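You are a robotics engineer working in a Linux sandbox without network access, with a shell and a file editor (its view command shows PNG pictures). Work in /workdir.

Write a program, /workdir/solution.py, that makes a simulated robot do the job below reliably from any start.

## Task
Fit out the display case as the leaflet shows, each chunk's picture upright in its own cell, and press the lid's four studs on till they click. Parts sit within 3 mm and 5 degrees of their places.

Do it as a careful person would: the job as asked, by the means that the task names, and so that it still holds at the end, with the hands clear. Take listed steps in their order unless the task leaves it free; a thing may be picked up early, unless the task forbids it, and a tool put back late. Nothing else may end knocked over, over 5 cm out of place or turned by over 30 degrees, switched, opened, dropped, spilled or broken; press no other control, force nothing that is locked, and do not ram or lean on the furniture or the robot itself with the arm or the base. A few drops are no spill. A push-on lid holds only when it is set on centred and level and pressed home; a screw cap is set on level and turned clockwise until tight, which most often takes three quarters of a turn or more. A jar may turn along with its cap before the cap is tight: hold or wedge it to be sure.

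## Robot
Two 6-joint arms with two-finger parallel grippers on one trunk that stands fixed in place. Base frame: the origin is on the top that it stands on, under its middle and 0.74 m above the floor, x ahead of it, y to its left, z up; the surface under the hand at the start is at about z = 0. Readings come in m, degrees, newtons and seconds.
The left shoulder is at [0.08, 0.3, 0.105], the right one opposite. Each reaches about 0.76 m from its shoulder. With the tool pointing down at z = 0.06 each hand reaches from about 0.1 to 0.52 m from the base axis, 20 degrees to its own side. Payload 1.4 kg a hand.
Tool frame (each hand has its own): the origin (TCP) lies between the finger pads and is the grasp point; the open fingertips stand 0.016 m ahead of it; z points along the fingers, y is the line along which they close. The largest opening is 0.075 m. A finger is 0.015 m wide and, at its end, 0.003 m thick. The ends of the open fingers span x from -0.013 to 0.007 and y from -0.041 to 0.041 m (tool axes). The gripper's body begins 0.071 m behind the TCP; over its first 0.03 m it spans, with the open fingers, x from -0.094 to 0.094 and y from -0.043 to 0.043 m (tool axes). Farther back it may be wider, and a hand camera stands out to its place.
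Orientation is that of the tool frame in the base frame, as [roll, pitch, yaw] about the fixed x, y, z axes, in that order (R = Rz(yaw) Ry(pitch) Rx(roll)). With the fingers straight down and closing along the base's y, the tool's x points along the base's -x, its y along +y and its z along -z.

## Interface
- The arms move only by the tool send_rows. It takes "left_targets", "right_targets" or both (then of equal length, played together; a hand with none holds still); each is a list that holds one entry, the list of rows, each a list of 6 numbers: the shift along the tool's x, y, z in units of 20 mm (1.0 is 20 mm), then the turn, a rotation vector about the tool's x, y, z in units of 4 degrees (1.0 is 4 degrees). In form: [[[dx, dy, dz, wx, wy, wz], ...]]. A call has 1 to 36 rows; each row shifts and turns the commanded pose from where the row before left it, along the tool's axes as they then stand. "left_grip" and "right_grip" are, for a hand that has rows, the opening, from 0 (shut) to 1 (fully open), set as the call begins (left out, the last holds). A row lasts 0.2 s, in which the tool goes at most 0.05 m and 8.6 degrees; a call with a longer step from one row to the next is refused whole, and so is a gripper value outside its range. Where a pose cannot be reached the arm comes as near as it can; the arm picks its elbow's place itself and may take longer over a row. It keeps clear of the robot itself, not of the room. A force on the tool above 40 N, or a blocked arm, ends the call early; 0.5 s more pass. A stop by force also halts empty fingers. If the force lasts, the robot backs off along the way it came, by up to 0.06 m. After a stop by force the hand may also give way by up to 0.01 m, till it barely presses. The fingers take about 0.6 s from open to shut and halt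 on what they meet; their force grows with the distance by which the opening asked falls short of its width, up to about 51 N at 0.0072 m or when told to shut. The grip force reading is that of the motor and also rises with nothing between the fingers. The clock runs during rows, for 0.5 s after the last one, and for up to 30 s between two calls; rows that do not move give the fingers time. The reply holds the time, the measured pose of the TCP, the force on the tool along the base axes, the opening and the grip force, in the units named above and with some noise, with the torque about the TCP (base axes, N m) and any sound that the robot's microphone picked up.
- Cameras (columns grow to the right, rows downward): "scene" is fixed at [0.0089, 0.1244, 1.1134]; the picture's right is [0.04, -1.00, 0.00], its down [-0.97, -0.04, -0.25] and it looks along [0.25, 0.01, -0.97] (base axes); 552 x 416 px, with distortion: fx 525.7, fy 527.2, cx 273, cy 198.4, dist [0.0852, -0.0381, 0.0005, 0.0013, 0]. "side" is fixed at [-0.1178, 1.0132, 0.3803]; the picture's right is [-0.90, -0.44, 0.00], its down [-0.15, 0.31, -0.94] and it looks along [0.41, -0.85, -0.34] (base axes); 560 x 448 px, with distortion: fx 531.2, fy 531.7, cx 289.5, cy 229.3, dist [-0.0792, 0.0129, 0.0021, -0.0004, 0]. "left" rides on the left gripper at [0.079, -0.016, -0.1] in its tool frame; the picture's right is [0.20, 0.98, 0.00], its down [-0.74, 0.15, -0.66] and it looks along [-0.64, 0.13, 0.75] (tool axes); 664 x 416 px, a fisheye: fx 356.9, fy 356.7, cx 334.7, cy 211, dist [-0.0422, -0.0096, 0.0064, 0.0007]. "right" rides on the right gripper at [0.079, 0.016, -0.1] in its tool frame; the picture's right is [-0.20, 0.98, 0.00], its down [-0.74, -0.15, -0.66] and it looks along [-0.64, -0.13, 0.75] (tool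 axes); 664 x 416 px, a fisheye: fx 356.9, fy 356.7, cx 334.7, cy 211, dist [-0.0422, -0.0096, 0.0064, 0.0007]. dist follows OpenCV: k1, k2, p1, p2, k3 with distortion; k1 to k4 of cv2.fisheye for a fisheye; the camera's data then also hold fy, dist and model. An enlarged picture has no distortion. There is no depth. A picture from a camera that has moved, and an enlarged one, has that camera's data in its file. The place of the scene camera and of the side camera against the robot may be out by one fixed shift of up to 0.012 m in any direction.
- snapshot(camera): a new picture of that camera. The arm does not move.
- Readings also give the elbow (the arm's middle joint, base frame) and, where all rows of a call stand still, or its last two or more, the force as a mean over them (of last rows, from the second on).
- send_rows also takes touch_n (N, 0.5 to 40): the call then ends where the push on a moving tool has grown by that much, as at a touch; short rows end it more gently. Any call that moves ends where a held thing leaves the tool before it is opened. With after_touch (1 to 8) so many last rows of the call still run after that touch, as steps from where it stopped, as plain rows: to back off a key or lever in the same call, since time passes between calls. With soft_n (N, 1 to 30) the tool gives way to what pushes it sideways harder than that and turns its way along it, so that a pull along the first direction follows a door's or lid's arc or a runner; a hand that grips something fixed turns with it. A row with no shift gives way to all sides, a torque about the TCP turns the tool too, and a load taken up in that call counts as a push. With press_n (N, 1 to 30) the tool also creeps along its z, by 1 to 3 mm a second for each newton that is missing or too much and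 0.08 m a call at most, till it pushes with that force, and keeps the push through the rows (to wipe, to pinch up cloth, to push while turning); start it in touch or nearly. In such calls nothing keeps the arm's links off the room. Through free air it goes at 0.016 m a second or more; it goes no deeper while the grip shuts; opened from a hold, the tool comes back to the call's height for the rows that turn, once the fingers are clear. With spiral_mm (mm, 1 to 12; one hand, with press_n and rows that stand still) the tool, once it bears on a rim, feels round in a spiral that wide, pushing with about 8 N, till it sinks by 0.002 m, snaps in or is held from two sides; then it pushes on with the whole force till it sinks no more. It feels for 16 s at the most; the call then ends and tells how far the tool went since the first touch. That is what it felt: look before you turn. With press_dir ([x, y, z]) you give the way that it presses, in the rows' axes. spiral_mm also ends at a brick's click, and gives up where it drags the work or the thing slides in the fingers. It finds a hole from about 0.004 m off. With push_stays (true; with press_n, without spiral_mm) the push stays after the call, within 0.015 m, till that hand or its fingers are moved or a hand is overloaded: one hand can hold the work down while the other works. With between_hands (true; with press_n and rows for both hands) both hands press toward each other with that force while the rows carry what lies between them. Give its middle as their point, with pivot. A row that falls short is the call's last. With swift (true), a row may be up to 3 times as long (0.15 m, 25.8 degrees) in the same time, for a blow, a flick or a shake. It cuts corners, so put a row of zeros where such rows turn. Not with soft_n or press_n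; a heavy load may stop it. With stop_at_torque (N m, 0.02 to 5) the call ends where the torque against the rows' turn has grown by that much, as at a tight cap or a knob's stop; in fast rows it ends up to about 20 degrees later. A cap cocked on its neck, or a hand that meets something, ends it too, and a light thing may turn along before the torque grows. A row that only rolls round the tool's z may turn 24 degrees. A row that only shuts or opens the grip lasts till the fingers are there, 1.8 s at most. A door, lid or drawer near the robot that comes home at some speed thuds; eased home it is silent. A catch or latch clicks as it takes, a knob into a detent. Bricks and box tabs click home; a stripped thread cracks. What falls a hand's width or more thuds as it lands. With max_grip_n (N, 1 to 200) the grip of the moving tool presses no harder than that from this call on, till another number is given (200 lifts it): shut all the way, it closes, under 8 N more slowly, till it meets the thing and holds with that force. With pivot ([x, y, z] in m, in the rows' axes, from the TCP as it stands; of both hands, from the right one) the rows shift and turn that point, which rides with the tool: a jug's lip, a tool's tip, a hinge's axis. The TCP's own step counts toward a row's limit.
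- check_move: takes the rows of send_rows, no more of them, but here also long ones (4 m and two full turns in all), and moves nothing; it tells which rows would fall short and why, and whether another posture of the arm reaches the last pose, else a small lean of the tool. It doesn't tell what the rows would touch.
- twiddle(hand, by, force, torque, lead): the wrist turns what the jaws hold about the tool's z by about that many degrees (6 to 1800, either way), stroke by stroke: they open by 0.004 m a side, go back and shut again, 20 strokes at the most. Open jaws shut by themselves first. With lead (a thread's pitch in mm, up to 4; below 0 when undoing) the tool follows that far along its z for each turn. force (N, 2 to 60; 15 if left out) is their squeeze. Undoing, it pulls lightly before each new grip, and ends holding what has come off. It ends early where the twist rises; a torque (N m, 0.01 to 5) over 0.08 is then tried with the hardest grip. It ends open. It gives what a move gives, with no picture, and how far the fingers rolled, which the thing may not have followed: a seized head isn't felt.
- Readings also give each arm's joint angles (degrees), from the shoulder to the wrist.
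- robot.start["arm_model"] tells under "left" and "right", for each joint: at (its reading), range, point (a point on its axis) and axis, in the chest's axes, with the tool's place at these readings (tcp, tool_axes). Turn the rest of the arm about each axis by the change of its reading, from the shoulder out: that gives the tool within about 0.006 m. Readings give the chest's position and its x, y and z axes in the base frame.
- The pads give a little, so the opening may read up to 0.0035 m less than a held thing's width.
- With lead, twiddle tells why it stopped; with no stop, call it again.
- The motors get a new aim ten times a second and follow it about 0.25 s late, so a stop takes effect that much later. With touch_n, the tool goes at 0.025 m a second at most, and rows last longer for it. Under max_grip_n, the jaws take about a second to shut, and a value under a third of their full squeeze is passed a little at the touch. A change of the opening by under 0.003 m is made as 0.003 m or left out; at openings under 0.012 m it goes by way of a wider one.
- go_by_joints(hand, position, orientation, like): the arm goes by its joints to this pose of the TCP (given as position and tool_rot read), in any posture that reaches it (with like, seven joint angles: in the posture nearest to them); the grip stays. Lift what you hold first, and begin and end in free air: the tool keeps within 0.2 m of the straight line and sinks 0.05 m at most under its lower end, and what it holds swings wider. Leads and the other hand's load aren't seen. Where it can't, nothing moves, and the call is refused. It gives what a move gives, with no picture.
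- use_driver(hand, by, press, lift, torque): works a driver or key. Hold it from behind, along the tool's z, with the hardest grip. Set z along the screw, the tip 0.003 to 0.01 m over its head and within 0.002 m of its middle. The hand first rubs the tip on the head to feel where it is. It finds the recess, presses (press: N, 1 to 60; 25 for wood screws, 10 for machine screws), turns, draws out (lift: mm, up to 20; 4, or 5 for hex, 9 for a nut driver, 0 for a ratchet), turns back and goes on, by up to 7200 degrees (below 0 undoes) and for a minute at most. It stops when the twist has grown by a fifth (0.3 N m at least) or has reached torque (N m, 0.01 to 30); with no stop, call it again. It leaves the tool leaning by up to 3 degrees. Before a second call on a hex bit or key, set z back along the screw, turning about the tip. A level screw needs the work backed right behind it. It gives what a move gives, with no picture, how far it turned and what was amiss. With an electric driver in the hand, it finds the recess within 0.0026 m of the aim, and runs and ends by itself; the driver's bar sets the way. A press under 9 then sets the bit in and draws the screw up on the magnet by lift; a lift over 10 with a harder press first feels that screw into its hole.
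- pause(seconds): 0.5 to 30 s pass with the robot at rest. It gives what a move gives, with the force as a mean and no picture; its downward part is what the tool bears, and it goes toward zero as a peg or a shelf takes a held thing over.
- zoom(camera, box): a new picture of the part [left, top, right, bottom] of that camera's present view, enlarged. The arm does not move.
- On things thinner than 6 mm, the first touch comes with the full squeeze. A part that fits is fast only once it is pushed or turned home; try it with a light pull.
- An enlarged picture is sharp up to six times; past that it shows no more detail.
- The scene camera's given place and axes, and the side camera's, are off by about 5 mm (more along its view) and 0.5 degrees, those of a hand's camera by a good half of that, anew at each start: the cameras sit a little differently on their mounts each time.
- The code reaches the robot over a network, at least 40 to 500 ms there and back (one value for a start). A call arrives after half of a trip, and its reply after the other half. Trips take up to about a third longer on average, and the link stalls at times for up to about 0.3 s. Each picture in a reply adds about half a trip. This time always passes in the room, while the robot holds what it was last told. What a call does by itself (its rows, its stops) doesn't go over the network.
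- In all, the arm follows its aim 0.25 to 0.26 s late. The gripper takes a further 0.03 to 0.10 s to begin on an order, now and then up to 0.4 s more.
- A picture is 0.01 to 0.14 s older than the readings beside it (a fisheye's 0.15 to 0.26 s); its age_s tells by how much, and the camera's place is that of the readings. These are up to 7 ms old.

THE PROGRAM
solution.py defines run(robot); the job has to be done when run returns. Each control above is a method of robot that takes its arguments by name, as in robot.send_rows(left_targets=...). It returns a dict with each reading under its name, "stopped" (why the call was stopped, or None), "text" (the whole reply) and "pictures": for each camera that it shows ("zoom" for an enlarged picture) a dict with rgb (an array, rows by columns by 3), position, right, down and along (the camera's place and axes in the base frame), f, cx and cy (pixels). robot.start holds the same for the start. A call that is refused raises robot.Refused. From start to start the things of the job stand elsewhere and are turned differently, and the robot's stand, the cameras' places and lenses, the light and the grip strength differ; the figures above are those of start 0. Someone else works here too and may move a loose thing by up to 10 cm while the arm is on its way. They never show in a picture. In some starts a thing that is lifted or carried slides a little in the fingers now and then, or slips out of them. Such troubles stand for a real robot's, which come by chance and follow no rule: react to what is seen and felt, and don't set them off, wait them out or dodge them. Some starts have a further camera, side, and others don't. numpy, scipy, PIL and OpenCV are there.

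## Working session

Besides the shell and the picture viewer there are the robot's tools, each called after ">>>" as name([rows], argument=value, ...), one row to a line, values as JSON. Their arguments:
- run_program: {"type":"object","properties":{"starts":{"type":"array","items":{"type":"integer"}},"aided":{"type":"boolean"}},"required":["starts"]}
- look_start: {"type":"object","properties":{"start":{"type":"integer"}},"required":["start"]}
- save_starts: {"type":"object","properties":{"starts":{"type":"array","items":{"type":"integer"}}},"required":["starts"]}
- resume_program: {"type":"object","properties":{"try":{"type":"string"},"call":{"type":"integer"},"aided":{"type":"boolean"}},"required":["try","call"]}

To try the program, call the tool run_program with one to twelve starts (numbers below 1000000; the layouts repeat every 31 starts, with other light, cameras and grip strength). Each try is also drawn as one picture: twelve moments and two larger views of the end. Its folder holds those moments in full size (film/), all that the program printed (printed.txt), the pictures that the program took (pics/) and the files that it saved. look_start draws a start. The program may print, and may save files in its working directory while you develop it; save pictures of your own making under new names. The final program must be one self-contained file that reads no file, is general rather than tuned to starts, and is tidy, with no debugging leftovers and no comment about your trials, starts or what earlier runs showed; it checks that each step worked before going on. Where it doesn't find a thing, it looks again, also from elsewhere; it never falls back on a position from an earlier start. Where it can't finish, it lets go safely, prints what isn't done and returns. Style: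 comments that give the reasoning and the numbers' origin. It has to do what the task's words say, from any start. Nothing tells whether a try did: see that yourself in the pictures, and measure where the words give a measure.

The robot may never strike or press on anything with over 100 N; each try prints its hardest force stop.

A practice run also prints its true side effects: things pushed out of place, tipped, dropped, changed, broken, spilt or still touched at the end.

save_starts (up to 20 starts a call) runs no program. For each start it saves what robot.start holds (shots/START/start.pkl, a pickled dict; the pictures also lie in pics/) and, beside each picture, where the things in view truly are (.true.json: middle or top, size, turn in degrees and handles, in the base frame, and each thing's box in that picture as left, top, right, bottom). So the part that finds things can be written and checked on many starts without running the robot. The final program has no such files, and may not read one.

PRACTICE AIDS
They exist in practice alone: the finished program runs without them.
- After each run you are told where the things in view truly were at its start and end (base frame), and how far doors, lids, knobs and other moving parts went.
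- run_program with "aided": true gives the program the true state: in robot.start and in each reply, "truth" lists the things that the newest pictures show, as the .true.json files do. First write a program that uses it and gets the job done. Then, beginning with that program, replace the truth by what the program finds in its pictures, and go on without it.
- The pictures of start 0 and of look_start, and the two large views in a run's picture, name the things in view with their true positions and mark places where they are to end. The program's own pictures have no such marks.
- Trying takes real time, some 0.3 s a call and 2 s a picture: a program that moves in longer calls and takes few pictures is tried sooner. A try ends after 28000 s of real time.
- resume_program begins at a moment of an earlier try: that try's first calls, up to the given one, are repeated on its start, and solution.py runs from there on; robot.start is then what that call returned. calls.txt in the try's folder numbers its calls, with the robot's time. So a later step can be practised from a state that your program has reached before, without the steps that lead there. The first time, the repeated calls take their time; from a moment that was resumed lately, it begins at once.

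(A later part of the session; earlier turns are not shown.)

```bash
cd /workdir && ls runs | tail -20 && cat sm.sh && cat lg.sh && wc -l src/*
```

```text
037_start85
037_start86
038_start73
038_start76
038_start80
038_start84
038_start85
038_start86
039_start76
039_start87
039_start88
039_start89
039_start90
039_start91
039_start92
039_start93
039_start94
039_start95
039_start96
039_start97
#!/bin/bash
# sm.sh run-prefix : setbacks etc.
for d in runs/$1*; do echo "== $d $(tail -1 $d/log.txt | cut -c1-100)"; grep -h "SETBACK\|heard\|Error\|DONE\|stopped in${2:+\\|$2}" $d/log.txt | sed 's/  */ /g; s/send \(.\) .*gap [0-9.]*/\1/; s/; the commanded.*//; s/(the readings.*//' | cut -c1-150 | awk '{k=$0; sub(/^ *[0-9]+ [0-9]+ (SETBACK#[0-9]+)?/,"",k); if(k!=p)print; p=k}' | head -${3:-25}; done
#!/bin/bash
# lg.sh run from-pattern [n]
sed -n "/$2/,\$p" runs/$1/log.txt | grep -v "in hand\|^ *[~^]*$\|^    [a-z]" | sed 's/ sd .*//; s/  */ /g; s/_grip//' | cut -c1-${4:-170} | head -${3:-60}
     9 src/00_head.py
   105 src/10_geom.py
    83 src/20_picture.py
   216 src/30_shapes.py
   273 src/40_models.py
   170 src/45_find.py
    55 src/50_kin.py
    70 src/55_hand.py
    89 src/60_belief.py
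   202 src/65_arm.py
   445 src/70_room.py
   226 src/80_parts.py
   736 src/90_job.py
  2679 total
```

```bash
cd /workdir && cat src/90_job.py
```

```text
# ---------------------------------------------------------------- the job

DETOUR = 2.5        # the cost of putting a part down and taking it anew; a hand tilted by 22 degrees costs 1

# How a divider is threaded in: one end is dipped and rubbed till it finds its slot; pushed to that slot's back, it sets
# the other end right. Key rows: number, shift lengthwise, each end's height over the rim (mm), how widely each is rubbed.
THREADING = np.array([(0, 0, 6, 6, 0, 0), (4, 2.5, 2, 12, 0, 0), (9, 2.5, -2, 9, 0.3, 0), (15, 2.5, -3, 8, 1, 0),
                      (24, 2.5, -4, 7, 1, 0), (28, 2, -7, 6, 0.3, 0), (35, -3, -7, 6, 0.3, 0), (38, -3.5, -7, 2, 0, 0),
                      (43, -4, -7, -2, 0, 0.3), (49, -4, -7, -3, 0, 1), (58, -4, -7, -4, 0, 1), (64, -1, -8, -8, 0, 0)])


class Job(Room):
    def __init__(self, robot):
        super().__init__(robot)
        self.case = case = Case(self.belief, "case", None)
        self.leaflet, self.rack = Leaflet(self.belief, "leaflet", LEAFLET), Rack(self.belief, "rack", None)
        self.dividers = [LongDivider("long divider", case, pose(FLOOR * UP), self.rack, RACK_SEATS[0])]
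        self.dividers += [ShortDivider(f"short divider {k}", case, standing(x * CELL_PITCH, 0, np.pi / 2, FLOOR),
                                       self.rack, RACK_SEATS[k]) for k, x in enumerate((0, -1, 1), 1)]
        self.chunks = [ChunkPart(colour, case, standing((k % 4 - 1.5) * CELL_PITCH, (0.5 - k // 4) * ROW_PITCH, 0, FLOOR))
                       for k, colour in enumerate(CHUNKS)]
        self.lid, self.studs = LidPart("lid", case, pose(RIM * UP)), []
        for k, place in enumerate(PINS, 1):
            pin = Pin(self.belief, "pin", PIN)
            pin.reset(case, pose(place), spread(0.2 * MM, 0.1 * DEG))
            self.studs.append(Stud(f"stud {k}", pin, pose(LID_THICKNESS * UP)))
        self.parts = self.dividers + self.chunks + [self.lid] + self.studs      # in the leaflet's order
        self.regroup()
        self.things = [self.case, self.leaflet, self.rack] + self.parts
        self.front_known = False

    def regroup(self):
        """A divider that is not being dealt with counts as a part of the rack or case that it stands in."""
        for holder, shape in (self.rack, rack_shape), (self.case, case_shape):
            holder.shape = shape([(d.shape, d.local) for d in self.dividers if d.parent is holder and not d.known])

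    # ---- finding things

    def survey(self):
        picture = self.overview()
        self.search([thing for thing in self.things if thing not in self.dividers], picture)
        if self.case.known:
            self.read_nameplate(picture)

    def search(self, wanted, picture, area=TABLE):
        """Find these things in a picture and, as long as any is missing, through the hands' cameras."""
        unseen = from_above(picture, 0, 0.03, np.clip(area, *self.mat))[0].reshape(-1, 3)
        for _ in range(15):
            wanted = [thing for thing in wanted if not self.find(thing, picture, area)]
            if not wanted or not len(unseen):
                break
            picture, shown = self.look_from_elsewhere(unseen)
            if picture is None:
                break
            self.take_bearings(picture, wanted)
            unseen = unseen[~shown]
        return not wanted

    def take_bearings(self, picture, missing):
        """A hand's camera may be degrees off. The known things in its view set it right, lest they be taken for missing ones."""
        for thing in [self.case, self.rack] + self.chunks + self.studs:
            if thing.known and thing.parent is self.belief and thing not in missing:
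                picture.T, points = self.cameras[picture.camera].T, carry(thing.T, thing.shape.spread_points(1, 0.03))
                covered = self.hidden(picture.camera, points, self.solids([thing], self.arms))
                if (picture.inside(picture.pixel(points), 20) & ~covered).mean() > (0.3 if thing is self.case else 0.7):
                    self.measure(thing, picture, spread(0.2 * MM, 0))

    def read_nameplate(self, picture):
        """Settle which long side is the front, if either shows well: the brass plate is yellower than the wood beside it."""
        picture.T, eye = self.cameras[picture.camera].T, (inverse(self.case.T) @ picture.T)[:3, 3]
        side = np.sign(eye[1])
        x = np.r_[np.arange(-38, 39, 2), np.arange(55, 94, 2), np.arange(-93, -54, 2)]
        points = carry(self.case.T, box(x, [72 * side], (14, 17, 20)))
        uv = picture.pixel(points)
        shows = picture.inside(uv) & ~self.hidden(picture.camera, points, self.solids([self.case], self.arms))
        plate = np.repeat(np.abs(x) < 45, 3)
        if unit(eye - [0, 0.072 * side, 0])[1] * side < 0.3 or min(shows[plate].mean(), shows[~plate].mean()) < 0.3:
            return
        blue = tint(picture.sample(uv))[:, 1]
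        yellower = np.median(blue[shows & ~plate]) - np.median(blue[shows & plate])
        trace("nameplate", picture.camera, side, yellower)
        self.front_known = yellower > 0.25 or abs(yellower) < 0.08
        if self.front_known and (yellower > 0.25) == (side > 0):
            self.case.local = self.case.local @ HALF_TURN
            self.belief.loosen(self.case, np.zeros((6, 6)), [-1, -1, 1, -1, -1, 1])

    def find_front(self):
        points = box(range(-75, 76, 15), (-72, 72), (17,))
        for _ in range(4):
            if self.front_known:
                return
            picture, shown = self.look_from_elsewhere(carry(self.case.T, points), np.outer(np.sign(points[:, 1]), self.case.T[:3, 1]))
            if picture is None:
                break
            if self.track(self.case, picture):
                self.read_nameplate(picture)
                points = points[~shown]
            else:
                self.find_again(self.case)
        if not self.front_known:
            raise Setback("the nameplate was not seen")

    def track(self, thing, picture):
        """Measure a thing where it is expected, or else a good way around there."""
        slacks = (spread([size, size, 0], [0, 0, size / thing.shape.radius]) for size in (0.3 * MM, 8 * MM))
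        return self.measure(thing, picture, *(in_own_axes(thing.T, slack) for slack in slacks))

    def find_again(self, thing):
        """Look for a thing that is not where it was: nearby first, then all over the table."""
        near = thing.surroundings()
        corners = block(near[:, 0], near[:, 1], (0, 0.04))
        for arm in self.arms:
            if not arm.load:
                self.park(arm, np.vstack([circle(share * (0.15 + thing.reach), 0) for share in (0.1, 0.25, 0.4, 0.6, 1)]) + thing.T[:3, 3])
        if not self.search([thing], self.close_up("scene", corners), near) and not self.search([thing], self.sharp_scene()):
            thing.handled = thing in self.parts         # something may have knocked it over
            raise Setback(f"the {thing.name} was not found")

    def sight(self, thing, picture):
        """Measure a thing on the table from the hand. If it has been moved, find it and have the step planned anew."""
        expected = thing.T
        if not self.track(thing, picture) and not self.find(thing, picture, thing.surroundings()):
            self.find_again(thing)
            raise Setback(f"the {thing.name} was not where it had been")
        self.expect(thing, expected)

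    def expect(self, thing, T):
        change = apart(T, thing.T)
        if length(change[:3]) > 0.025 or length(change[3:]) > 25 * DEG:
            raise Setback(f"the {thing.name} was not where it had been")

    # ---- choosing hand and grip

    def rate(self, part, arm, T, rise, gap):
        """For each of these tool poses, the cost of holding the part there and of getting there from above."""
        cost = arm.strain(T) + arm.strain(over(T, rise)) + arm.strain(shifted(T, rise * UP)) / 9
        able = np.flatnonzero(np.isfinite(cost))
        checks = [(T, 0.3 * MM, 3 * MM), (over(T, rise), 3 * MM, 0.02)]
        if isinstance(part.lie, Cornered):      # a little higher, the table no longer counts as the nearest thing
            checks.append((shifted(T, 0.01 * UP), 0, 0.011))
        for poses, least, plenty in checks if len(able) else ():
            room = self.clearance(arm, joints_for(arm.side, poses[able]), gap, without=[part], beside=[])
            cost[able] += np.where(room > least, 2 * np.maximum(1 - room / plenty, 0) ** 2, np.inf)
        return cost

    def rise_of(self, part):
        return part.depth if part.handled else 0.02 if part.shape.radius > 0.05 else 0.004

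    def seat_costs(self, part):
        """For each hand and each grip on the upright part, the cost of bringing it to its seat."""
        lie, costs = part.upright, []
        for arm in self.arms:
            seats = [part.seat] if part in self.studs else part.seats
            each = np.array([self.rate(part, arm, part.site.T @ seat @ lie.grips, part.depth, lie.width[1] + MM) for seat in seats])
            if part in self.studs:      # round, so any grip at the same tilt serves for all
                each = np.tile(each.reshape(len(part.seats), -1), len(part.seats))
            costs.append(each.min(0) + 0.5 * lie.costs)
        return np.array(costs)

    def onward_costs(self, part):
        """For each hand and each grip on a part as it lies, the cost of going on from there."""
        if isinstance(part.lie, Cornered):
            return np.zeros((2, len(part.lie.grips)))
        if isinstance(part.lie, Tipped):
            return np.array([[0 if part.lie.can_roll(grip) else np.inf for grip in part.lie.grips]] * 2)
        seating = self.seat_costs(part)
        if part.lie is part.upright:
            return seating
        passing = [(taking_over(grip, part.upright.grips) + part.upright.costs).min() for grip in part.lie.grips]
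        return passing + np.minimum(seating.min(1, keepdims=True)[::-1], DETOUR)        # the other hand then fits it

    def plan(self, part):
        """The hand, grip and opening to take a part with and, if it cannot well go on from there,
        the pose on the table to bring it to first: from there it is taken anew, by either hand. None if no grip fits."""
        best, least = None, np.inf
        for lie, opening, cost in part.ways_to_take():
            if cost < least:
                taking = np.array([self.rate(part, arm, part.T @ lie.grips, self.rise_of(part), opening) for arm in self.arms]) + lie.costs
                if cost + taking.min() < least:
                    best, least = (lie, opening, taking), cost + taking.min()
        if not best:
            return None
        lie, opening, taking = best
        part.lie = lie
        onward = self.onward_costs(part)
        direct = taking + onward
        relay = direct.min() > taking.min() + DETOUR and self.relay(
            part, (lie.T @ lie.grips, taking), (lie.T @ lie.grips, onward + lie.costs), direct.min() - DETOUR)
        if not relay and np.isinf(direct.min()):
            raise Setback(f"no hand can bring the {part.name} to its seat")
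        k, g, spot = relay or (*np.unravel_index(direct.argmin(), direct.shape), None)
        trace("plan", part.name, "at", part.T[:3, 3], "taking %.2f direct %.2f" % (taking[k, g], direct.min()), self.arms[k].side, "tilt %.0f" % (180 - lean_of(part.T @ lie.grips[g]) / DEG), None if spot is None else spot[:2, 3])
        return self.arms[k], lie.grips[g], opening, spot @ lie.T if relay else None

    def relay(self, part, leaving, retaking, bound=np.inf):
        """The cheapest hand, grip and spot on the mat to leave a part at for taking it anew, if any is under the bound.
        Each of the two is given as tool poses over the spot, and their costs so far for each hand."""
        if np.isinf(leaving[1].min() + retaking[1].min()):
            return None
        spots, crowding = self.free_spots(part)
        rough, best = crowding.copy(), None
        for grips, costs in leaving, retaking:
            useful = costs < costs.min() + 1.0
            rough += np.hstack([arm.strain(spots[:, None] @ grips[some]) + cost[some]
                                for arm, some, cost in zip(self.arms, useful, costs)]).min(1)
        for count, s in enumerate(np.argsort(rough)[:150]):
            if rough[s] >= bound or (count > 8 and bound < rough[s] + 0.5):
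                break
            first, second = (costs + [self.rate(part, arm, spots[s] @ grips, 0.02, part.lie.opening) for arm in self.arms]
                             for grips, costs in (leaving, retaking))
            if first.min() + second.min() + crowding[s] < bound:
                bound, best = first.min() + second.min() + crowding[s], (*np.unravel_index(first.argmin(), first.shape), spots[s])
        return best

    def free_spots(self, part):
        """Poses on the mat where a part could be put down, and a cost for being near other things or far off."""
        turns = range(0, 360, 30) if part not in self.studs else range(0, 360, 45)
        spots = np.array([standing(x, y, yaw * DEG) for x in np.arange(0.15, 0.5, 0.035)
                          for y in np.arange(-0.49, 0.6, 0.035) for yaw in turns])
        way = np.linalg.norm(spots[:, None, :2, 3] - [part.T[:2, 3], self.case.T[:2, 3]], axis=2)
        foot = np.unique((carry(part.lie.T, part.shape.spread_points(1, 0.035)) * [1, 1, 0]).round(6), axis=0) + 2 * MM * UP
        points = foot @ spots[:, :3, :3].transpose(0, 2, 1) + spots[:, None, :3, 3]
        room = np.minimum(points[..., :2] - self.mat[0], self.mat[1] - points[..., :2]).min((1, 2))
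        for shape, T in self.solids([part]):
            near = (room > 0.02) & (np.linalg.norm(spots[:, :3, 3] - carry(T, shape.middle), axis=1) < shape.radius + part.shape.radius + 0.05)
            room[near] = np.minimum(room[near], shape.clearance(T, points[near]).min(1))
        free = room > 0.02
        return spots[free], (np.maximum(1 - room / 0.05, 0) + 0.5 * way.sum(1))[free]

    # ---- taking, handing over and putting down

    def take(self, arm, part, grip, opening):
        lie, rise = part.lie, self.rise_of(part)
        self.travel(arm, joints_for(arm.side, over(part.T @ grip, rise)), opening)
        self.sight_part(arm, part)
        # A second look with the fingertips just above the part leaves only a short way to go blind.
        T = part.T @ grip
        clear = carry(lie.T, part.shape.corners)[:, 2].max() + 8 * MM - ((lie.T @ grip)[2, 3] - 0.016)
        near = shifted(T, min(rise, clear) * UP + max(clear - rise, 0) * T[:3, 2] / T[2, 2])
        arm.move(near)
        self.sight_part(arm, part)
        if part in self.studs:
            self.track(part, self.close_up(arm.side, carry(part.T, STUD.corners)))
        T = part.T @ grip
        arm.move(shifted(T, min(rise, clear) * UP), T, step=0.008)
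        held = self.close_on(arm, part, lie, grip)
        arm.withdraw(rise)
        if not held:
            raise Setback(f"the fingers missed the {part.name}")
< truncated lines 250-444 >
...eats."""
        part, costs = arm.load, []
        for seat in part.seats:
            T = np.array([self.tool_at(part, seat), over(self.tool_at(part, seat), part.depth)])
            costs.append(arm.strain(T).sum())
            if np.isfinite(costs[-1]):
                room = self.clearance(arm, joints_for(arm.side, T), arm.gap + 4 * MM, without=[part], beside=[])
                costs[-1] += 2 * (np.maximum(1 - room / [3 * MM, 0.02], 0) ** 2).sum()
        for k in np.argsort(costs):
            T = self.tool_at(part, part.seats[k])
            if costs[k] < 16 and self.may_go(arm, T, over(T, part.depth)):
                self.travel(arm, joints_for(arm.side, over(T, part.depth)))
                self.see_both(arm)
                return part.seats[k]
        raise Setback(f"the {part.name} cannot be fitted as it is held")

    def press(self, arm, force, commands=(), **options):
        down = unit((inverse(arm.command) @ arm.commands_near([shifted(arm.T, -5 * MM * UP)])[0])[:3, 3])
        arm.send([*commands] + [arm.command] * (3 if commands else 7), press_n=force, press_dir=down.tolist(), **options)
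        if force > 4:       # the joints stay wound up; eased off at once, they would overshoot and pull
            self.press(arm, force / 2.8)

    def wiggle(self, arm, size, rows, sink=0.0):
        """Commands that rub the held part's ends to and fro, each at its own pace, so that each passes over
        its slot or pin. The joints' friction swallows up to 2 mm of each stroke."""
        part, poses = arm.load, []
        for k in range(1, rows + 1):
            one, other, lengthwise = size * min((k + 3) / 16, 1, (rows - k) / 4) * np.sin(np.array([1.57, 1.1, 0.45]) * k)
            change = standing(lengthwise, (one + other) / 2, (one - other) / (2 * part.shape.high[0]), -sink * (k / rows) ** 0.6)
            poses.append(part.T @ change @ inverse(part.local))
        self.case.loosen([MM, MM, 0], [0, 0, 0.3 * DEG])
        return arm.commands_near(poses)

    def threading(self, arm, seat, size):
        """Commands that lead a divider into its slots, the end nearer to the hand first."""
        part, poses = arm.load, []
        end, span = -np.sign(inverse(part.local)[0, 3]), 2 * part.shape.high[0]
        for k in range(1, int(THREADING[-1, 0]) + 1):
            along, *heights = (np.interp(k, THREADING[:, 0], keys) * MM for keys in THREADING.T[1:4])
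            swings = [np.interp(k, THREADING[:, 0], keys) * size * np.sin(1.25 * k) for keys in THREADING.T[4:]]
            T = standing(end * along, np.mean(swings), end * (swings[1] - swings[0]) / span, DIVIDER_HEIGHT + np.mean(heights))
            poses.append(self.tool_at(part, seat @ T @ pose(R=about(1, end * (heights[0] - heights[1]) / span))))
        self.case.loosen([MM, MM, 0], [0, 0, 0.3 * DEG])
        return arm.commands_near(poses)

    def let_go(self, arm):
        part = arm.load
        part.ride_on(part.site)         # before the hand comes free and springs aside
        arm.load = None
        arm.grip(arm.gap + 6 * MM if part in self.dividers + self.chunks else part.lie.opening)
        part.loosen(MM, MM / part.shape.radius)
        if part in self.chunks:
            part.assume(self.case, part.seat, [0.1, 0.1, 0.1 * MM], [0.1 * DEG, 0.1 * DEG, 1.0])
        arm.withdraw(part.depth)

    def height_over(self, part, seat):
        return self.off_seat(part, seat)[:, 2].mean()

    def slot_in(self, arm, seat, depth):
        """For a divider, which goes that deep into its slots with half a millimetre to spare, and for the lid, which
        goes over its pins. The first stretch is slow: an end that ran ahead would tip the part and jam it."""
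        part = arm.load
        for size in np.array([1.5, 2, 2.5, 3.5]) * MM:
            self.line_up(arm, seat, depth + 6 * MM, 1.2 * MM)
            if part in self.dividers:
                arm.send(self.threading(arm, seat, size + 1.5 * MM))
            else:
                arm.move(self.tool_at(part, seat, depth + 2 * MM), free=False)
                arm.send(self.wiggle(arm, size, 36, sink=8 * MM))
            trace("shallow", as_six(inverse(seat) @ inverse(self.case.T) @ part.T) / U_)
            self.press(arm, 4, self.wiggle(arm, 1.5 * MM, 18))
            self.see_both(arm)
            trace("after wiggle", as_six(inverse(seat) @ inverse(self.case.T) @ part.T) / U_)
            if self.height_over(part, seat) < 0.29 * depth:         # with one end stuck on top, it would be half
                return self.press(arm, 12)
            if part in self.dividers:
                self.level(arm, seat @ pose((0, 6 * MM, depth)))
            else:                   # higher up, the sheet's edges stand out against the mat again
                arm.move(shifted(arm.T, 0.02 * UP), step=0.008)
                self.see_both(arm)
        raise Setback(f"the {part.name} did not go down into its seat")

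    def level(self, arm, rest):
        """Press a divider that may have tipped in the fingers down just beside its seat, where it comes to lie level."""
        part = arm.load
        sunk = max(-self.height_over(part, rest), 0) + 5 * MM
        arm.move(shifted(arm.T, 2 * sunk * UP), self.tool_at(part, rest, sunk), step=0.008)
        self.press(arm, 6, [arm.command] * 12)
        part.loosen([MM, 0, 2 * MM], [0, 6 * DEG, 0])
        trace("level", as_six(inverse(rest) @ inverse(self.case.T) @ part.T) / U_)
        part.assume(part.site, rest, [0.1, 0.1, 0.3 * MM], [1.0, 0.1 * DEG, 1.0])
        arm.move(shifted(arm.T, 6 * MM * UP))

    def set_in(self, arm, seat):
        """Lower a chunk into its cell. If it drifts as it touches down, aim off by that and try again."""
        part, drift = arm.load, np.zeros(3)
        arm.move(self.tool_at(part, seat, part.depth))
        self.see_both(arm)
        arm.move(self.tool_at(part, seat, part.depth), self.tool_at(part, seat, 6 * MM))
        for _ in range(3):
            self.line_up(arm, shifted(seat, -drift), 2.5 * MM, 1 * MM)
            self.press(arm, 2)
            if abs(self.height_over(part, seat)) > 6 * MM:
                break
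            part.loosen([0, 0, MM], 0)          # the floor tells its height better than the size of its picture does
            part.assume(self.case, seat, [0.1, 0.1, 0.2 * MM], 1.0)
            self.see_both(arm)
            off = self.off_seat(part, seat) * [1, 1, 0]
            trace("down", as_six(inverse(seat) @ inverse(part.site.T) @ part.T) / U_)
            if np.abs(off).max() < 1.3 * MM:
                return
            drift += 0.6 * off.mean(0)
        if np.abs(self.off_seat(part, seat)).max() > 3 * MM:
            raise Setback(f"the {part.name} did not come down on its place")

    def has_clicked(self, part):
        """The studs go on in their order, so the clicks heard so far tell which are home."""
        return part in self.studs[:max(sum(arm.clicks for arm in self.arms), 0)]

    def click_on(self, arm, seat):
        """On top of its pin a stud stands 8.5 mm over its seat; slipped over it, 3.5 mm. Either is known to about 2 mm."""
        stud = arm.load
        for _ in range(3):
            arm.move(self.tool_at(stud, seat, 0.028))       # from this high, all of the pin shows
            self.see_both(arm)
            self.line_up(arm, seat, 0.013, 0.5 * MM)
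            arm.move(self.tool_at(stud, seat, 0.010), free=False)
            self.press(arm, 3)
            trace("touch", as_six(inverse(seat) @ inverse(stud.site.T) @ stud.T) / U_)
            if self.height_over(stud, seat) > 4.5 * MM:
                self.press(arm, 8, spiral_mm=6)         # the soft joints swallow half of that
                self.case.loosen([2 * MM, 2 * MM, 0], [0, 0, 0.6 * DEG])
            trace("sought", as_six(inverse(seat) @ inverse(stud.site.T) @ stud.T) / U_)
            if self.height_over(stud, seat) < 6 * MM or self.has_clicked(stud):
                return self.press(arm, 20)          # pushed much harder, it slides in the fingers
            arm.move(shifted(arm.T, 0.012 * UP))
        raise Setback(f"the {stud.name} did not go over its pin")

    def press_home(self, stud):
        """Press a stud that needs more than a grip can give with the shut fingertips, as upright as may be."""
        tools = stud.site.T @ stud.seat @ stud.lie.grips
        costs = np.array([self.rate(stud, arm, tools, stud.depth, 0) + 3 * stud.lie.costs for arm in self.arms])
        k, g = np.unravel_index(costs.argmin(), costs.shape)
        if np.isinf(costs[k, g]):
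            raise Setback(f"no hand can press the {stud.name}")
        arm, R = self.arms[k], tools[g, :3, :3]
        tip = np.array([np.clip(0.75 - 60 * R[2, 0], -4, 5), 0, 15.5]) * MM       # their lowest point

        def tool(height):
            return pose(carry(stud.site.T @ stud.seat, (0.016 + height) * UP) - R @ tip, R)

        self.travel(arm, joints_for(arm.side, tool(0.03)), 0)
        self.sight_part(arm, stud)
        if length(apart(stud.site.T, stud.T)[:2]) > 8 * MM or stud.lie is not stud.upright:
            stud.fitted = False
            raise Setback(f"the {stud.name} is not on its pin")
        for _ in range(2):
            arm.settle(tool(9 * MM))
            self.sight(self.case, self.picture(arm.side))
        self.press(arm, 4)
        trace("thumb", apart(tool(0), arm.T) / U_)
        for leeway in 4 * MM, 7 * MM:
            if not self.has_clicked(stud) and length(apart(tool(2 * MM), arm.T)[:3]) < leeway:
                self.press(arm, 30)
        arm.move(shifted(arm.T, 0.03 * UP))
        if not self.has_clicked(stud):
            raise Setback(f"the {stud.name} did not click")

    def lid_is_down(self, picture, seat):
        """From above its height shows poorly, so see whether it fits better down on the rim or up on the pins."""
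        fits = []
        for height, slack in (0, 1.5 * MM), (PIN_TOP - RIM, 8 * MM):
            cov = spread([slack, slack, MM], [0.5 * DEG, 0.5 * DEG, slack / 0.2])
            self.lid.reset(self.case, shifted(seat, height * UP), cov)
            fits.append(self.fit(self.lid, picture, cov))
        down, up = fits
        return down.share > 0.55 and down.count > up.count

    def check_seated(self, arm, part, seat):
        picture = self.picture(arm.side)
        self.sight(self.case, picture)
        if part is self.lid:
            sits = self.lid_is_down(picture, seat)
        else:       # the hand has felt a divider or stud go home, so a poor view of them is no cause for doubt
            seen = self.track(part, picture) or part not in self.chunks
            sits = self.has_clicked(part) or (seen and (np.abs(self.off_seat(part, seat)) < part.tolerance).all())
        trace("left", self, part, seat)
        if not sits:
            raise Setback(f"the {part.name} does not sit in its place")

    def place(self, part):
        if part in self.dividers and part.parent is self.rack:
            part.known = True
            self.regroup()
        arm = self.fetch(part)
        seat = self.bring(arm)
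        if part in self.chunks:
            self.set_in(arm, seat)
        elif part in self.studs:
            self.click_on(arm, seat)
        else:
            self.slot_in(arm, seat, PIN_TOP - RIM if part is self.lid else DIVIDER_HEIGHT)
        self.let_go(arm)
        self.check_seated(arm, part, seat)
        part.fitted = True
        if part not in self.chunks:         # its seat holds it more exactly than it can be seen
            part.reset(part.site, seat, spread([0.3 * MM, 0.3 * MM, 2 * MM if part in self.studs else 0], 0.2 * DEG))
        if part in self.dividers:
            part.known = False
            self.regroup()

    def inspect_chunks(self):
        """Before the lid goes on, look the chunks over; one that has strayed from its place is to be set anew."""
        unseen = list(self.chunks)
        for _ in range(3):
            picture, shown = self.look_from_elsewhere(np.array([carry(chunk.T, CHUNK_HEIGHT * UP) for chunk in unseen]))
            if picture is None:
                return
            self.sight(self.case, picture)
            for chunk in list(itertools.compress(unseen, shown)):
                if self.track(chunk, picture):
                    unseen.remove(chunk)
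                    off = apart(chunk.seat, chunk.local)
                    trace("inspected", chunk.name, off / U_)
                    chunk.fitted = length(off[:2]) < 2.7 * MM and abs(off[5]) < 4.5 * DEG
            if not unseen:
                return

    def install(self, part):
        if not part.fitted and not self.has_clicked(part):
            self.place(part)
        if part in self.studs and not self.has_clicked(part):
            self.press_home(part)

    # ---- getting over setbacks

    def back_off(self):
        """Raise the hands, and note if one has lost what it held."""
        for arm in self.arms:
            if arm.has_lost_load():
                arm.load.rest_at(standing(*arm.load.T[:2, 3]), 0.1, 1.0, arm.load.upright)
                arm.load.known, arm.load = False, None
            if arm.T[2, 3] < CARRY_HEIGHT - 0.02:
                with contextlib.suppress(Setback):
                    arm.withdraw(0.03)

    def persist(self, step, *args):
        """Try a step again after each setback; after every second one, with the part gripped anew."""
        for attempt in range(16):
            try:
                if attempt:
                    self.back_off()
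                for arm in self.arms:
                    if arm.load and attempt % 2 == 0:
                        self.set_aside(arm)
                return step(*args)
            except (Setback, self.robot.Refused) as setback:
                reason = str(setback)
                trace("setback", reason, self)
        raise Setback(reason)

    def work(self):
        self.calibrate_scene_camera(self.lenses["scene"])
        for arm in self.arms:
            self.calibrate_camera(arm)
        self.persist(self.survey)
        self.persist(self.find_front)
        for part in self.parts:
            if part is self.lid:
                self.persist(self.inspect_chunks)
                for chunk in self.chunks:
                    self.persist(self.install, chunk)
            self.persist(self.install, part)

    def finish(self):
        """Let go of anything still held, fold the arms away, and tell what is left to do."""
        for arm in self.arms:
            with contextlib.suppress(Setback):
                self.persist(self.park, arm)
        return [part.name for part in self.parts if not (self.has_clicked(part) if part in self.studs else part.fitted)]


def run(robot):
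    job = Job(robot)
    try:
        job.work()
    except Setback as setback:
        print(f"Giving up: {setback}.")
        job.back_off()
    undone = job.finish()
    print("Not fitted: " + ", ".join(undone) if undone else "The display case is fitted out and its studs have clicked.")
```

```bash
cd /workdir && sed -n 248,446p src/90_job.py
```

```text
        if not held:
            raise Setback(f"the fingers missed the {part.name}")

    def close_on(self, arm, part, lie, grip):
        """Shut the fingers on a part. If they do not meet it, they open again."""
        T, opening = part.T @ grip, arm.gap
        if length(apart(arm.T, T)[:3]) > 1.2 * MM:
            arm.move(T)
        trace("at grasp", apart(arm.T, T) / U_)
        arm.grip(0)
        part.handled = True
        if not lie.width[0] - 2 * MM < arm.gap < lie.width[1] + 2 * MM:
            arm.grip(opening)
            self.belief.loosen(part, in_own_axes(part.T, spread([5 * MM, 5 * MM, 0], [0, 0, 0.1])))
            return False
        part.ride_on(arm)
        arm.load, part.lie, part.shape, part.fitted = part, lie, lie.shape, False
        part.settle_in(inverse(grip))
        return True

    def sight_part(self, arm, part):
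        picture = self.picture(arm.side)
        if part.parent is not self.belief:
            self.sight(self.rack if part.parent is self.rack else self.case, picture)
        self.sight(part, picture)
        if part.in_doubt:       # from afar, the ways in which a part may lie look much alike
            T = part.T
            if part in self.studs:
                picture = self.close_up(arm.side, carry(T, STUD.spread_points(1.8)))
            self.choose(part, [(picture, *guess) for guess in [(T, part.lie, DEG), *part.lies_at(T @ inverse(part.lie.T))]])
            part.in_doubt = False
            self.expect(part, T)

    def see_load(self, arm, picture):
        """Measure how the part lies in the hand, where it may have slid. Where the fingers hide it, their gap must do."""
        part = arm.load
        if arm.has_lost_load():
            raise Setback(f"the {part.name} has slipped from the hand")
        own = adjoint(inverse(part.local))
        self.measure(part, picture, *(own @ spread(np.array([size, 0.1, size]) * MM, np.array([0.1, 1.2 * size, 0.1]) * DEG) @ own.T
                                      for size in (0.5, 4)))
        trace("in hand", part.name, as_six(part.local) / U_)

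    def put_down(self, arm, rest):
        part = arm.load
        self.travel(arm, joints_for(arm.side, over(rest @ inverse(part.local), 0.02)))
        self.see_load(arm, self.picture(arm.side))
        T = rest @ inverse(part.local)
        arm.move(shifted(T, 0.02 * UP), shifted(T, 3 * MM * UP), step=0.008, free=False)
        self.press(arm, 2)
        arm.grip(part.lie.opening)
        arm.load, off = None, apart(rest, part.T) * [1, 1, 0, 0, 0, 1]
        part.rest_at(advanced(rest, off), 2 * MM, 2 * MM / part.shape.radius)
        part.known = part.lie is part.upright
        arm.withdraw(0.02)

    def set_aside(self, arm):
        """Put down what a hand holds where it can best go on to its seat; a tipped part is rolled over, if it can be."""
        part, grip = arm.load, inverse(arm.load.local)
        only_this = np.array([[0 if one is arm else np.inf] for one in self.arms])
        retaking = part.upright.grips, np.minimum(self.seat_costs(part), 20) + part.upright.costs
        rests = [part.lie.rolled(grip)] * 3 if isinstance(part.lie, Tipped) else []
        for rest in rests + [part.lie.T] * 3:
            jutting = max(MM - carry(rest @ grip, finger_corners(part.lie.opening, 1)[0])[:, 2].min(), 0)
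            relay = self.relay(part, (shifted(rest @ grip, (jutting + MM) * UP)[None], only_this), retaking)
            if relay and self.may_go(arm, relay[2] @ rest @ grip):
                return self.put_down(arm, relay[2] @ rest)
        raise Setback(f"there is no spot to put the {part.name} on")

    def drag_clear(self, part):
        """Draw a part that lies too close to something for any grip into the open, under the shut fingertips."""
        lie, height = part.lie, carry(part.lie.T, part.shape.corners)[:, 2].max() * UP
        costs = np.array([self.rate(part, arm, shifted(part.T, height) @ lie.grips, 0.03, 0) + 3 * lie.costs for arm in self.arms])
        k, g = np.unravel_index(costs.argmin(), costs.shape)
        if np.isinf(costs[k, g]):       # half hidden and from afar, it may have seemed to lie where it does not
            picture, _ = self.look_from_elsewhere(carry(part.T, part.shape.corners))
            part.known = picture is not None and self.find(part, picture, part.surroundings())
            raise Setback(f"no hand can reach the {part.name}")
        arm, in_doubt = self.arms[k], part.in_doubt
        self.travel(arm, joints_for(arm.side, over(shifted(part.T, height) @ lie.grips[g], 0.03)), lie.opening)
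        self.sight_part(arm, part)
        if in_doubt:            # seen from close by, it may turn out to have room after all
            return
        ways = np.vstack([circle(far * MM, 0, 16) for far in (5, 10, 15, 22, 30)])
        points = carry(part.T, part.shape.spread_points(1)) + ways[:, None] + 0.014 * UP
        room = np.min([np.minimum(shape.clearance(T, points), 0.02) for shape, T in self.solids([part])], 0)
        way = ways[np.argmin(((0.02 - room) ** 2).mean(1))]
        T = shifted(part.T, height) @ lie.grips[g]
        arm.move(shifted(T, 0.03 * UP), shifted(T, 4 * MM * UP), step=0.008, gap=0)
        self.press(arm, 2)
        self.press(arm, 2, arm.commands_near([shifted(arm.T, share * way) for share in np.linspace(0.1, 1.1, 12)]))
        trace("dragged", way / MM, apart(T, arm.T) / U_)
        part.rest_at(shifted(part.T, way), 0.01, 0.2)
        part.known = False
        arm.withdraw(0.03)

    def meeting(self, giver):
        """A pose in the air to hold a part out in, and the grip with which the other hand is to take it there."""
        part, taker, back = giver.load, self.other(giver), pose(-0.08 * UP)
        draws = np.random.default_rng(0).uniform([0.18, -0.15, 0.13, -np.pi, -0.9, -1.5], [0.48, 0.15, 0.3, np.pi, 0.9, 1.5], (20000, 6))
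        poses = np.tile(np.eye(4), (len(draws), 1, 1))
        poses[:, :3, 3], poses[:, :3, :3] = draws[:, :3], about(2, draws[:, 3]) @ about(1, draws[:, 4]) @ about(0, draws[:, 5])

        def cost(arm, T):       # a camera that looks down sees the part against the mat
            return arm.strain(T) + arm.strain(T @ back) + 2 * (T @ arm.camera.local)[..., 2, 2]

        giving = cost(giver, poses @ inverse(part.local)) + 3 * draws[:, 2]
        poses, giving, grips = poses[np.argsort(giving)[:2000]], np.sort(giving)[:2000], part.upright.grips
        seating = np.minimum(self.seat_costs(part)[self.arms.index(taker)], 2 * DETOUR) + part.upright.costs
        costs = giving[:, None] + cost(taker, poses[:, None] @ grips) + seating + taking_over(inverse(part.local), grips)
        for index in np.argsort(costs, None)[:min(600, np.isfinite(costs).sum())]:
            T, grip = poses[index // len(grips)], grips[index % len(grips)]
            gives, takes = joints_for(giver.side, T @ inverse(part.local)), joints_for(taker.side, T @ grip @ [np.eye(4), back])
            if (self.clearance(taker, takes, part.upright.opening, without=[part], beside=giver.solids(gives)) > [0.007, 0.02]).all():
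                if self.clearance(giver, gives[None], giver.gap, (part, part.local), beside=[])[0] > 0.025:
                    trace("meeting", costs.ravel()[index], as_six(T) / U_, gives / DEG, takes[0] / DEG)
                    return gives, takes[1], grip
        raise Setback(f"the hands cannot meet to pass the {part.name}")

    def hand_over(self, giver):
        """Pass a divider that is held by its edges to the other hand, which takes it by its faces."""
        part, taker = giver.load, self.other(giver)
        gives, waits, grip = self.meeting(giver)
        self.travel(giver, gives)
        self.see_load(giver, self.picture(giver.side))
        self.travel(taker, waits, 0.03)
        try:
            for back in 0.06, 0.035, 0:
                if not self.measure(part, self.picture(taker.side), spread(0.5 * MM, 0.5 * DEG), spread(3 * MM, 3 * DEG)):
                    giver.shunned.append(gives)
                    raise Setback(f"the {taker.side} hand did not see the {part.name}")
                taker.move(part.T @ grip @ pose(-max(back, 0.03) * UP), part.T @ grip @ pose(-back * UP), step=0.008)
            if not self.close_on(taker, part, part.upright, grip):
                raise Setback(f"the fingers missed the {part.name}")
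            giver.load = None
            giver.grip(part.flat.opening)
        finally:
            free = taker if giver.load else giver
            free.move(free.T @ pose(-0.07 * UP))
        return taker

    def fetch(self, part):
        """Get a part into a hand that can bring it to its seat."""
        for _ in range(24):
            arm = self.hand_of(part)
            if arm in self.arms and part.lie is part.upright:
                return arm
            if arm in self.arms and part in self.dividers:
                return self.hand_over(arm)
            if arm in self.arms:
                self.set_aside(arm)
            if not part.known:
                self.find_again(part)
            plan = self.plan(part)
            if not plan:
                self.drag_clear(part)
                continue
            arm, grip, opening, rest = plan
            T = np.array([at @ grip for at in (part.T, rest) if at is not None])
            if self.may_go(arm, *T, *over(T, self.rise_of(part))):
                self.take(arm, part, grip, opening)
                if rest is not None:
                    self.put_down(arm, rest)
        raise Setback(f"no grip on the {part.name} served")

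    # ---- fitting

    def tool_at(self, part, seat, height=0.0):
        return part.site.T @ shifted(seat, height * UP) @ inverse(part.local)

    def off_seat(self, part, seat):
        """How far each corner of a part is from its place (n x 3, in the case's axes)."""
        return carry(inverse(part.site.T) @ part.T, part.shape.corners) - carry(seat, part.shape.corners)

    def see_both(self, arm):
        """Measure the case and the held part. A stud has but a millimetre to spare, so it and its pin are enlarged."""
        part, picture = arm.load, self.picture(arm.side)
        self.sight(self.case, picture)
        if part in self.studs:
            picture = self.close_up(arm.side, np.vstack([carry(T, STUD.corners) for T in (part.T, part.site.T)]))
            self.measure(part.site, picture, spread([MM, MM, 0], 0))
        self.see_load(arm, picture)

    def line_up(self, arm, seat, height, tolerance):
        """Hold the part that high over its seat, looking and correcting until it is within the tolerance."""
        part = arm.load
        for attempt in range(6):
            arm.settle(self.tool_at(part, seat, height))
            self.see_both(arm)
            off = self.off_seat(part, seat)
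            trace("line up", as_six(inverse(seat) @ inverse(part.site.T) @ part.T) / U_, np.abs(off[:, :2]).max() / MM)
            if np.abs(off[:, :2]).max() < tolerance + attempt * 0.25 * MM:
                return
        raise Setback(f"the {part.name} could not be lined up")

    def bring(self, arm):
        """Carry the held part to over the handiest of its seats."""
        part, costs = arm.load, []
        for seat in part.seats:
```

```bash
cd /workdir && ./sm.sh 039_start88 "" 40; ls runs/039_start88 runs/039_start88/pics | head -30
```

```text
== runs/039_start88 2158 728 DONE
 749 224 SETBACK#1 the pink chunk was not where it had been @ install place fetch take sight_part sight expect
 807 250 SETBACK#2 the green chunk was not where it had been @ install place fetch take sight_part sight expect
1174 402 l heard: snap
1417 466 l stopped in row 7 (left hand): it sank and bears again, or is held from two sides
1429 468 l heard: snap
1451 475 SETBACK#3 the case was not where it had been @ install place check_seated sight
1557 517 SETBACK#4 the stud 4 did not click @ install press_home
2158 728 DONE
runs/039_start88:
calls.txt
film
film.png
fits.pkl
log.txt
meas.pkl
over.pkl
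pics
printed.txt
solution.py
state1.pkl
state10.pkl
state11.pkl
state12.pkl
state13.pkl
state14.pkl
state15.pkl
state16.pkl
state17.pkl
state18.pkl
state19.pkl
state2.pkl
state3.pkl
state4.pkl
state5.pkl
state6.pkl
state7.pkl
state8.pkl
state9.pkl
```

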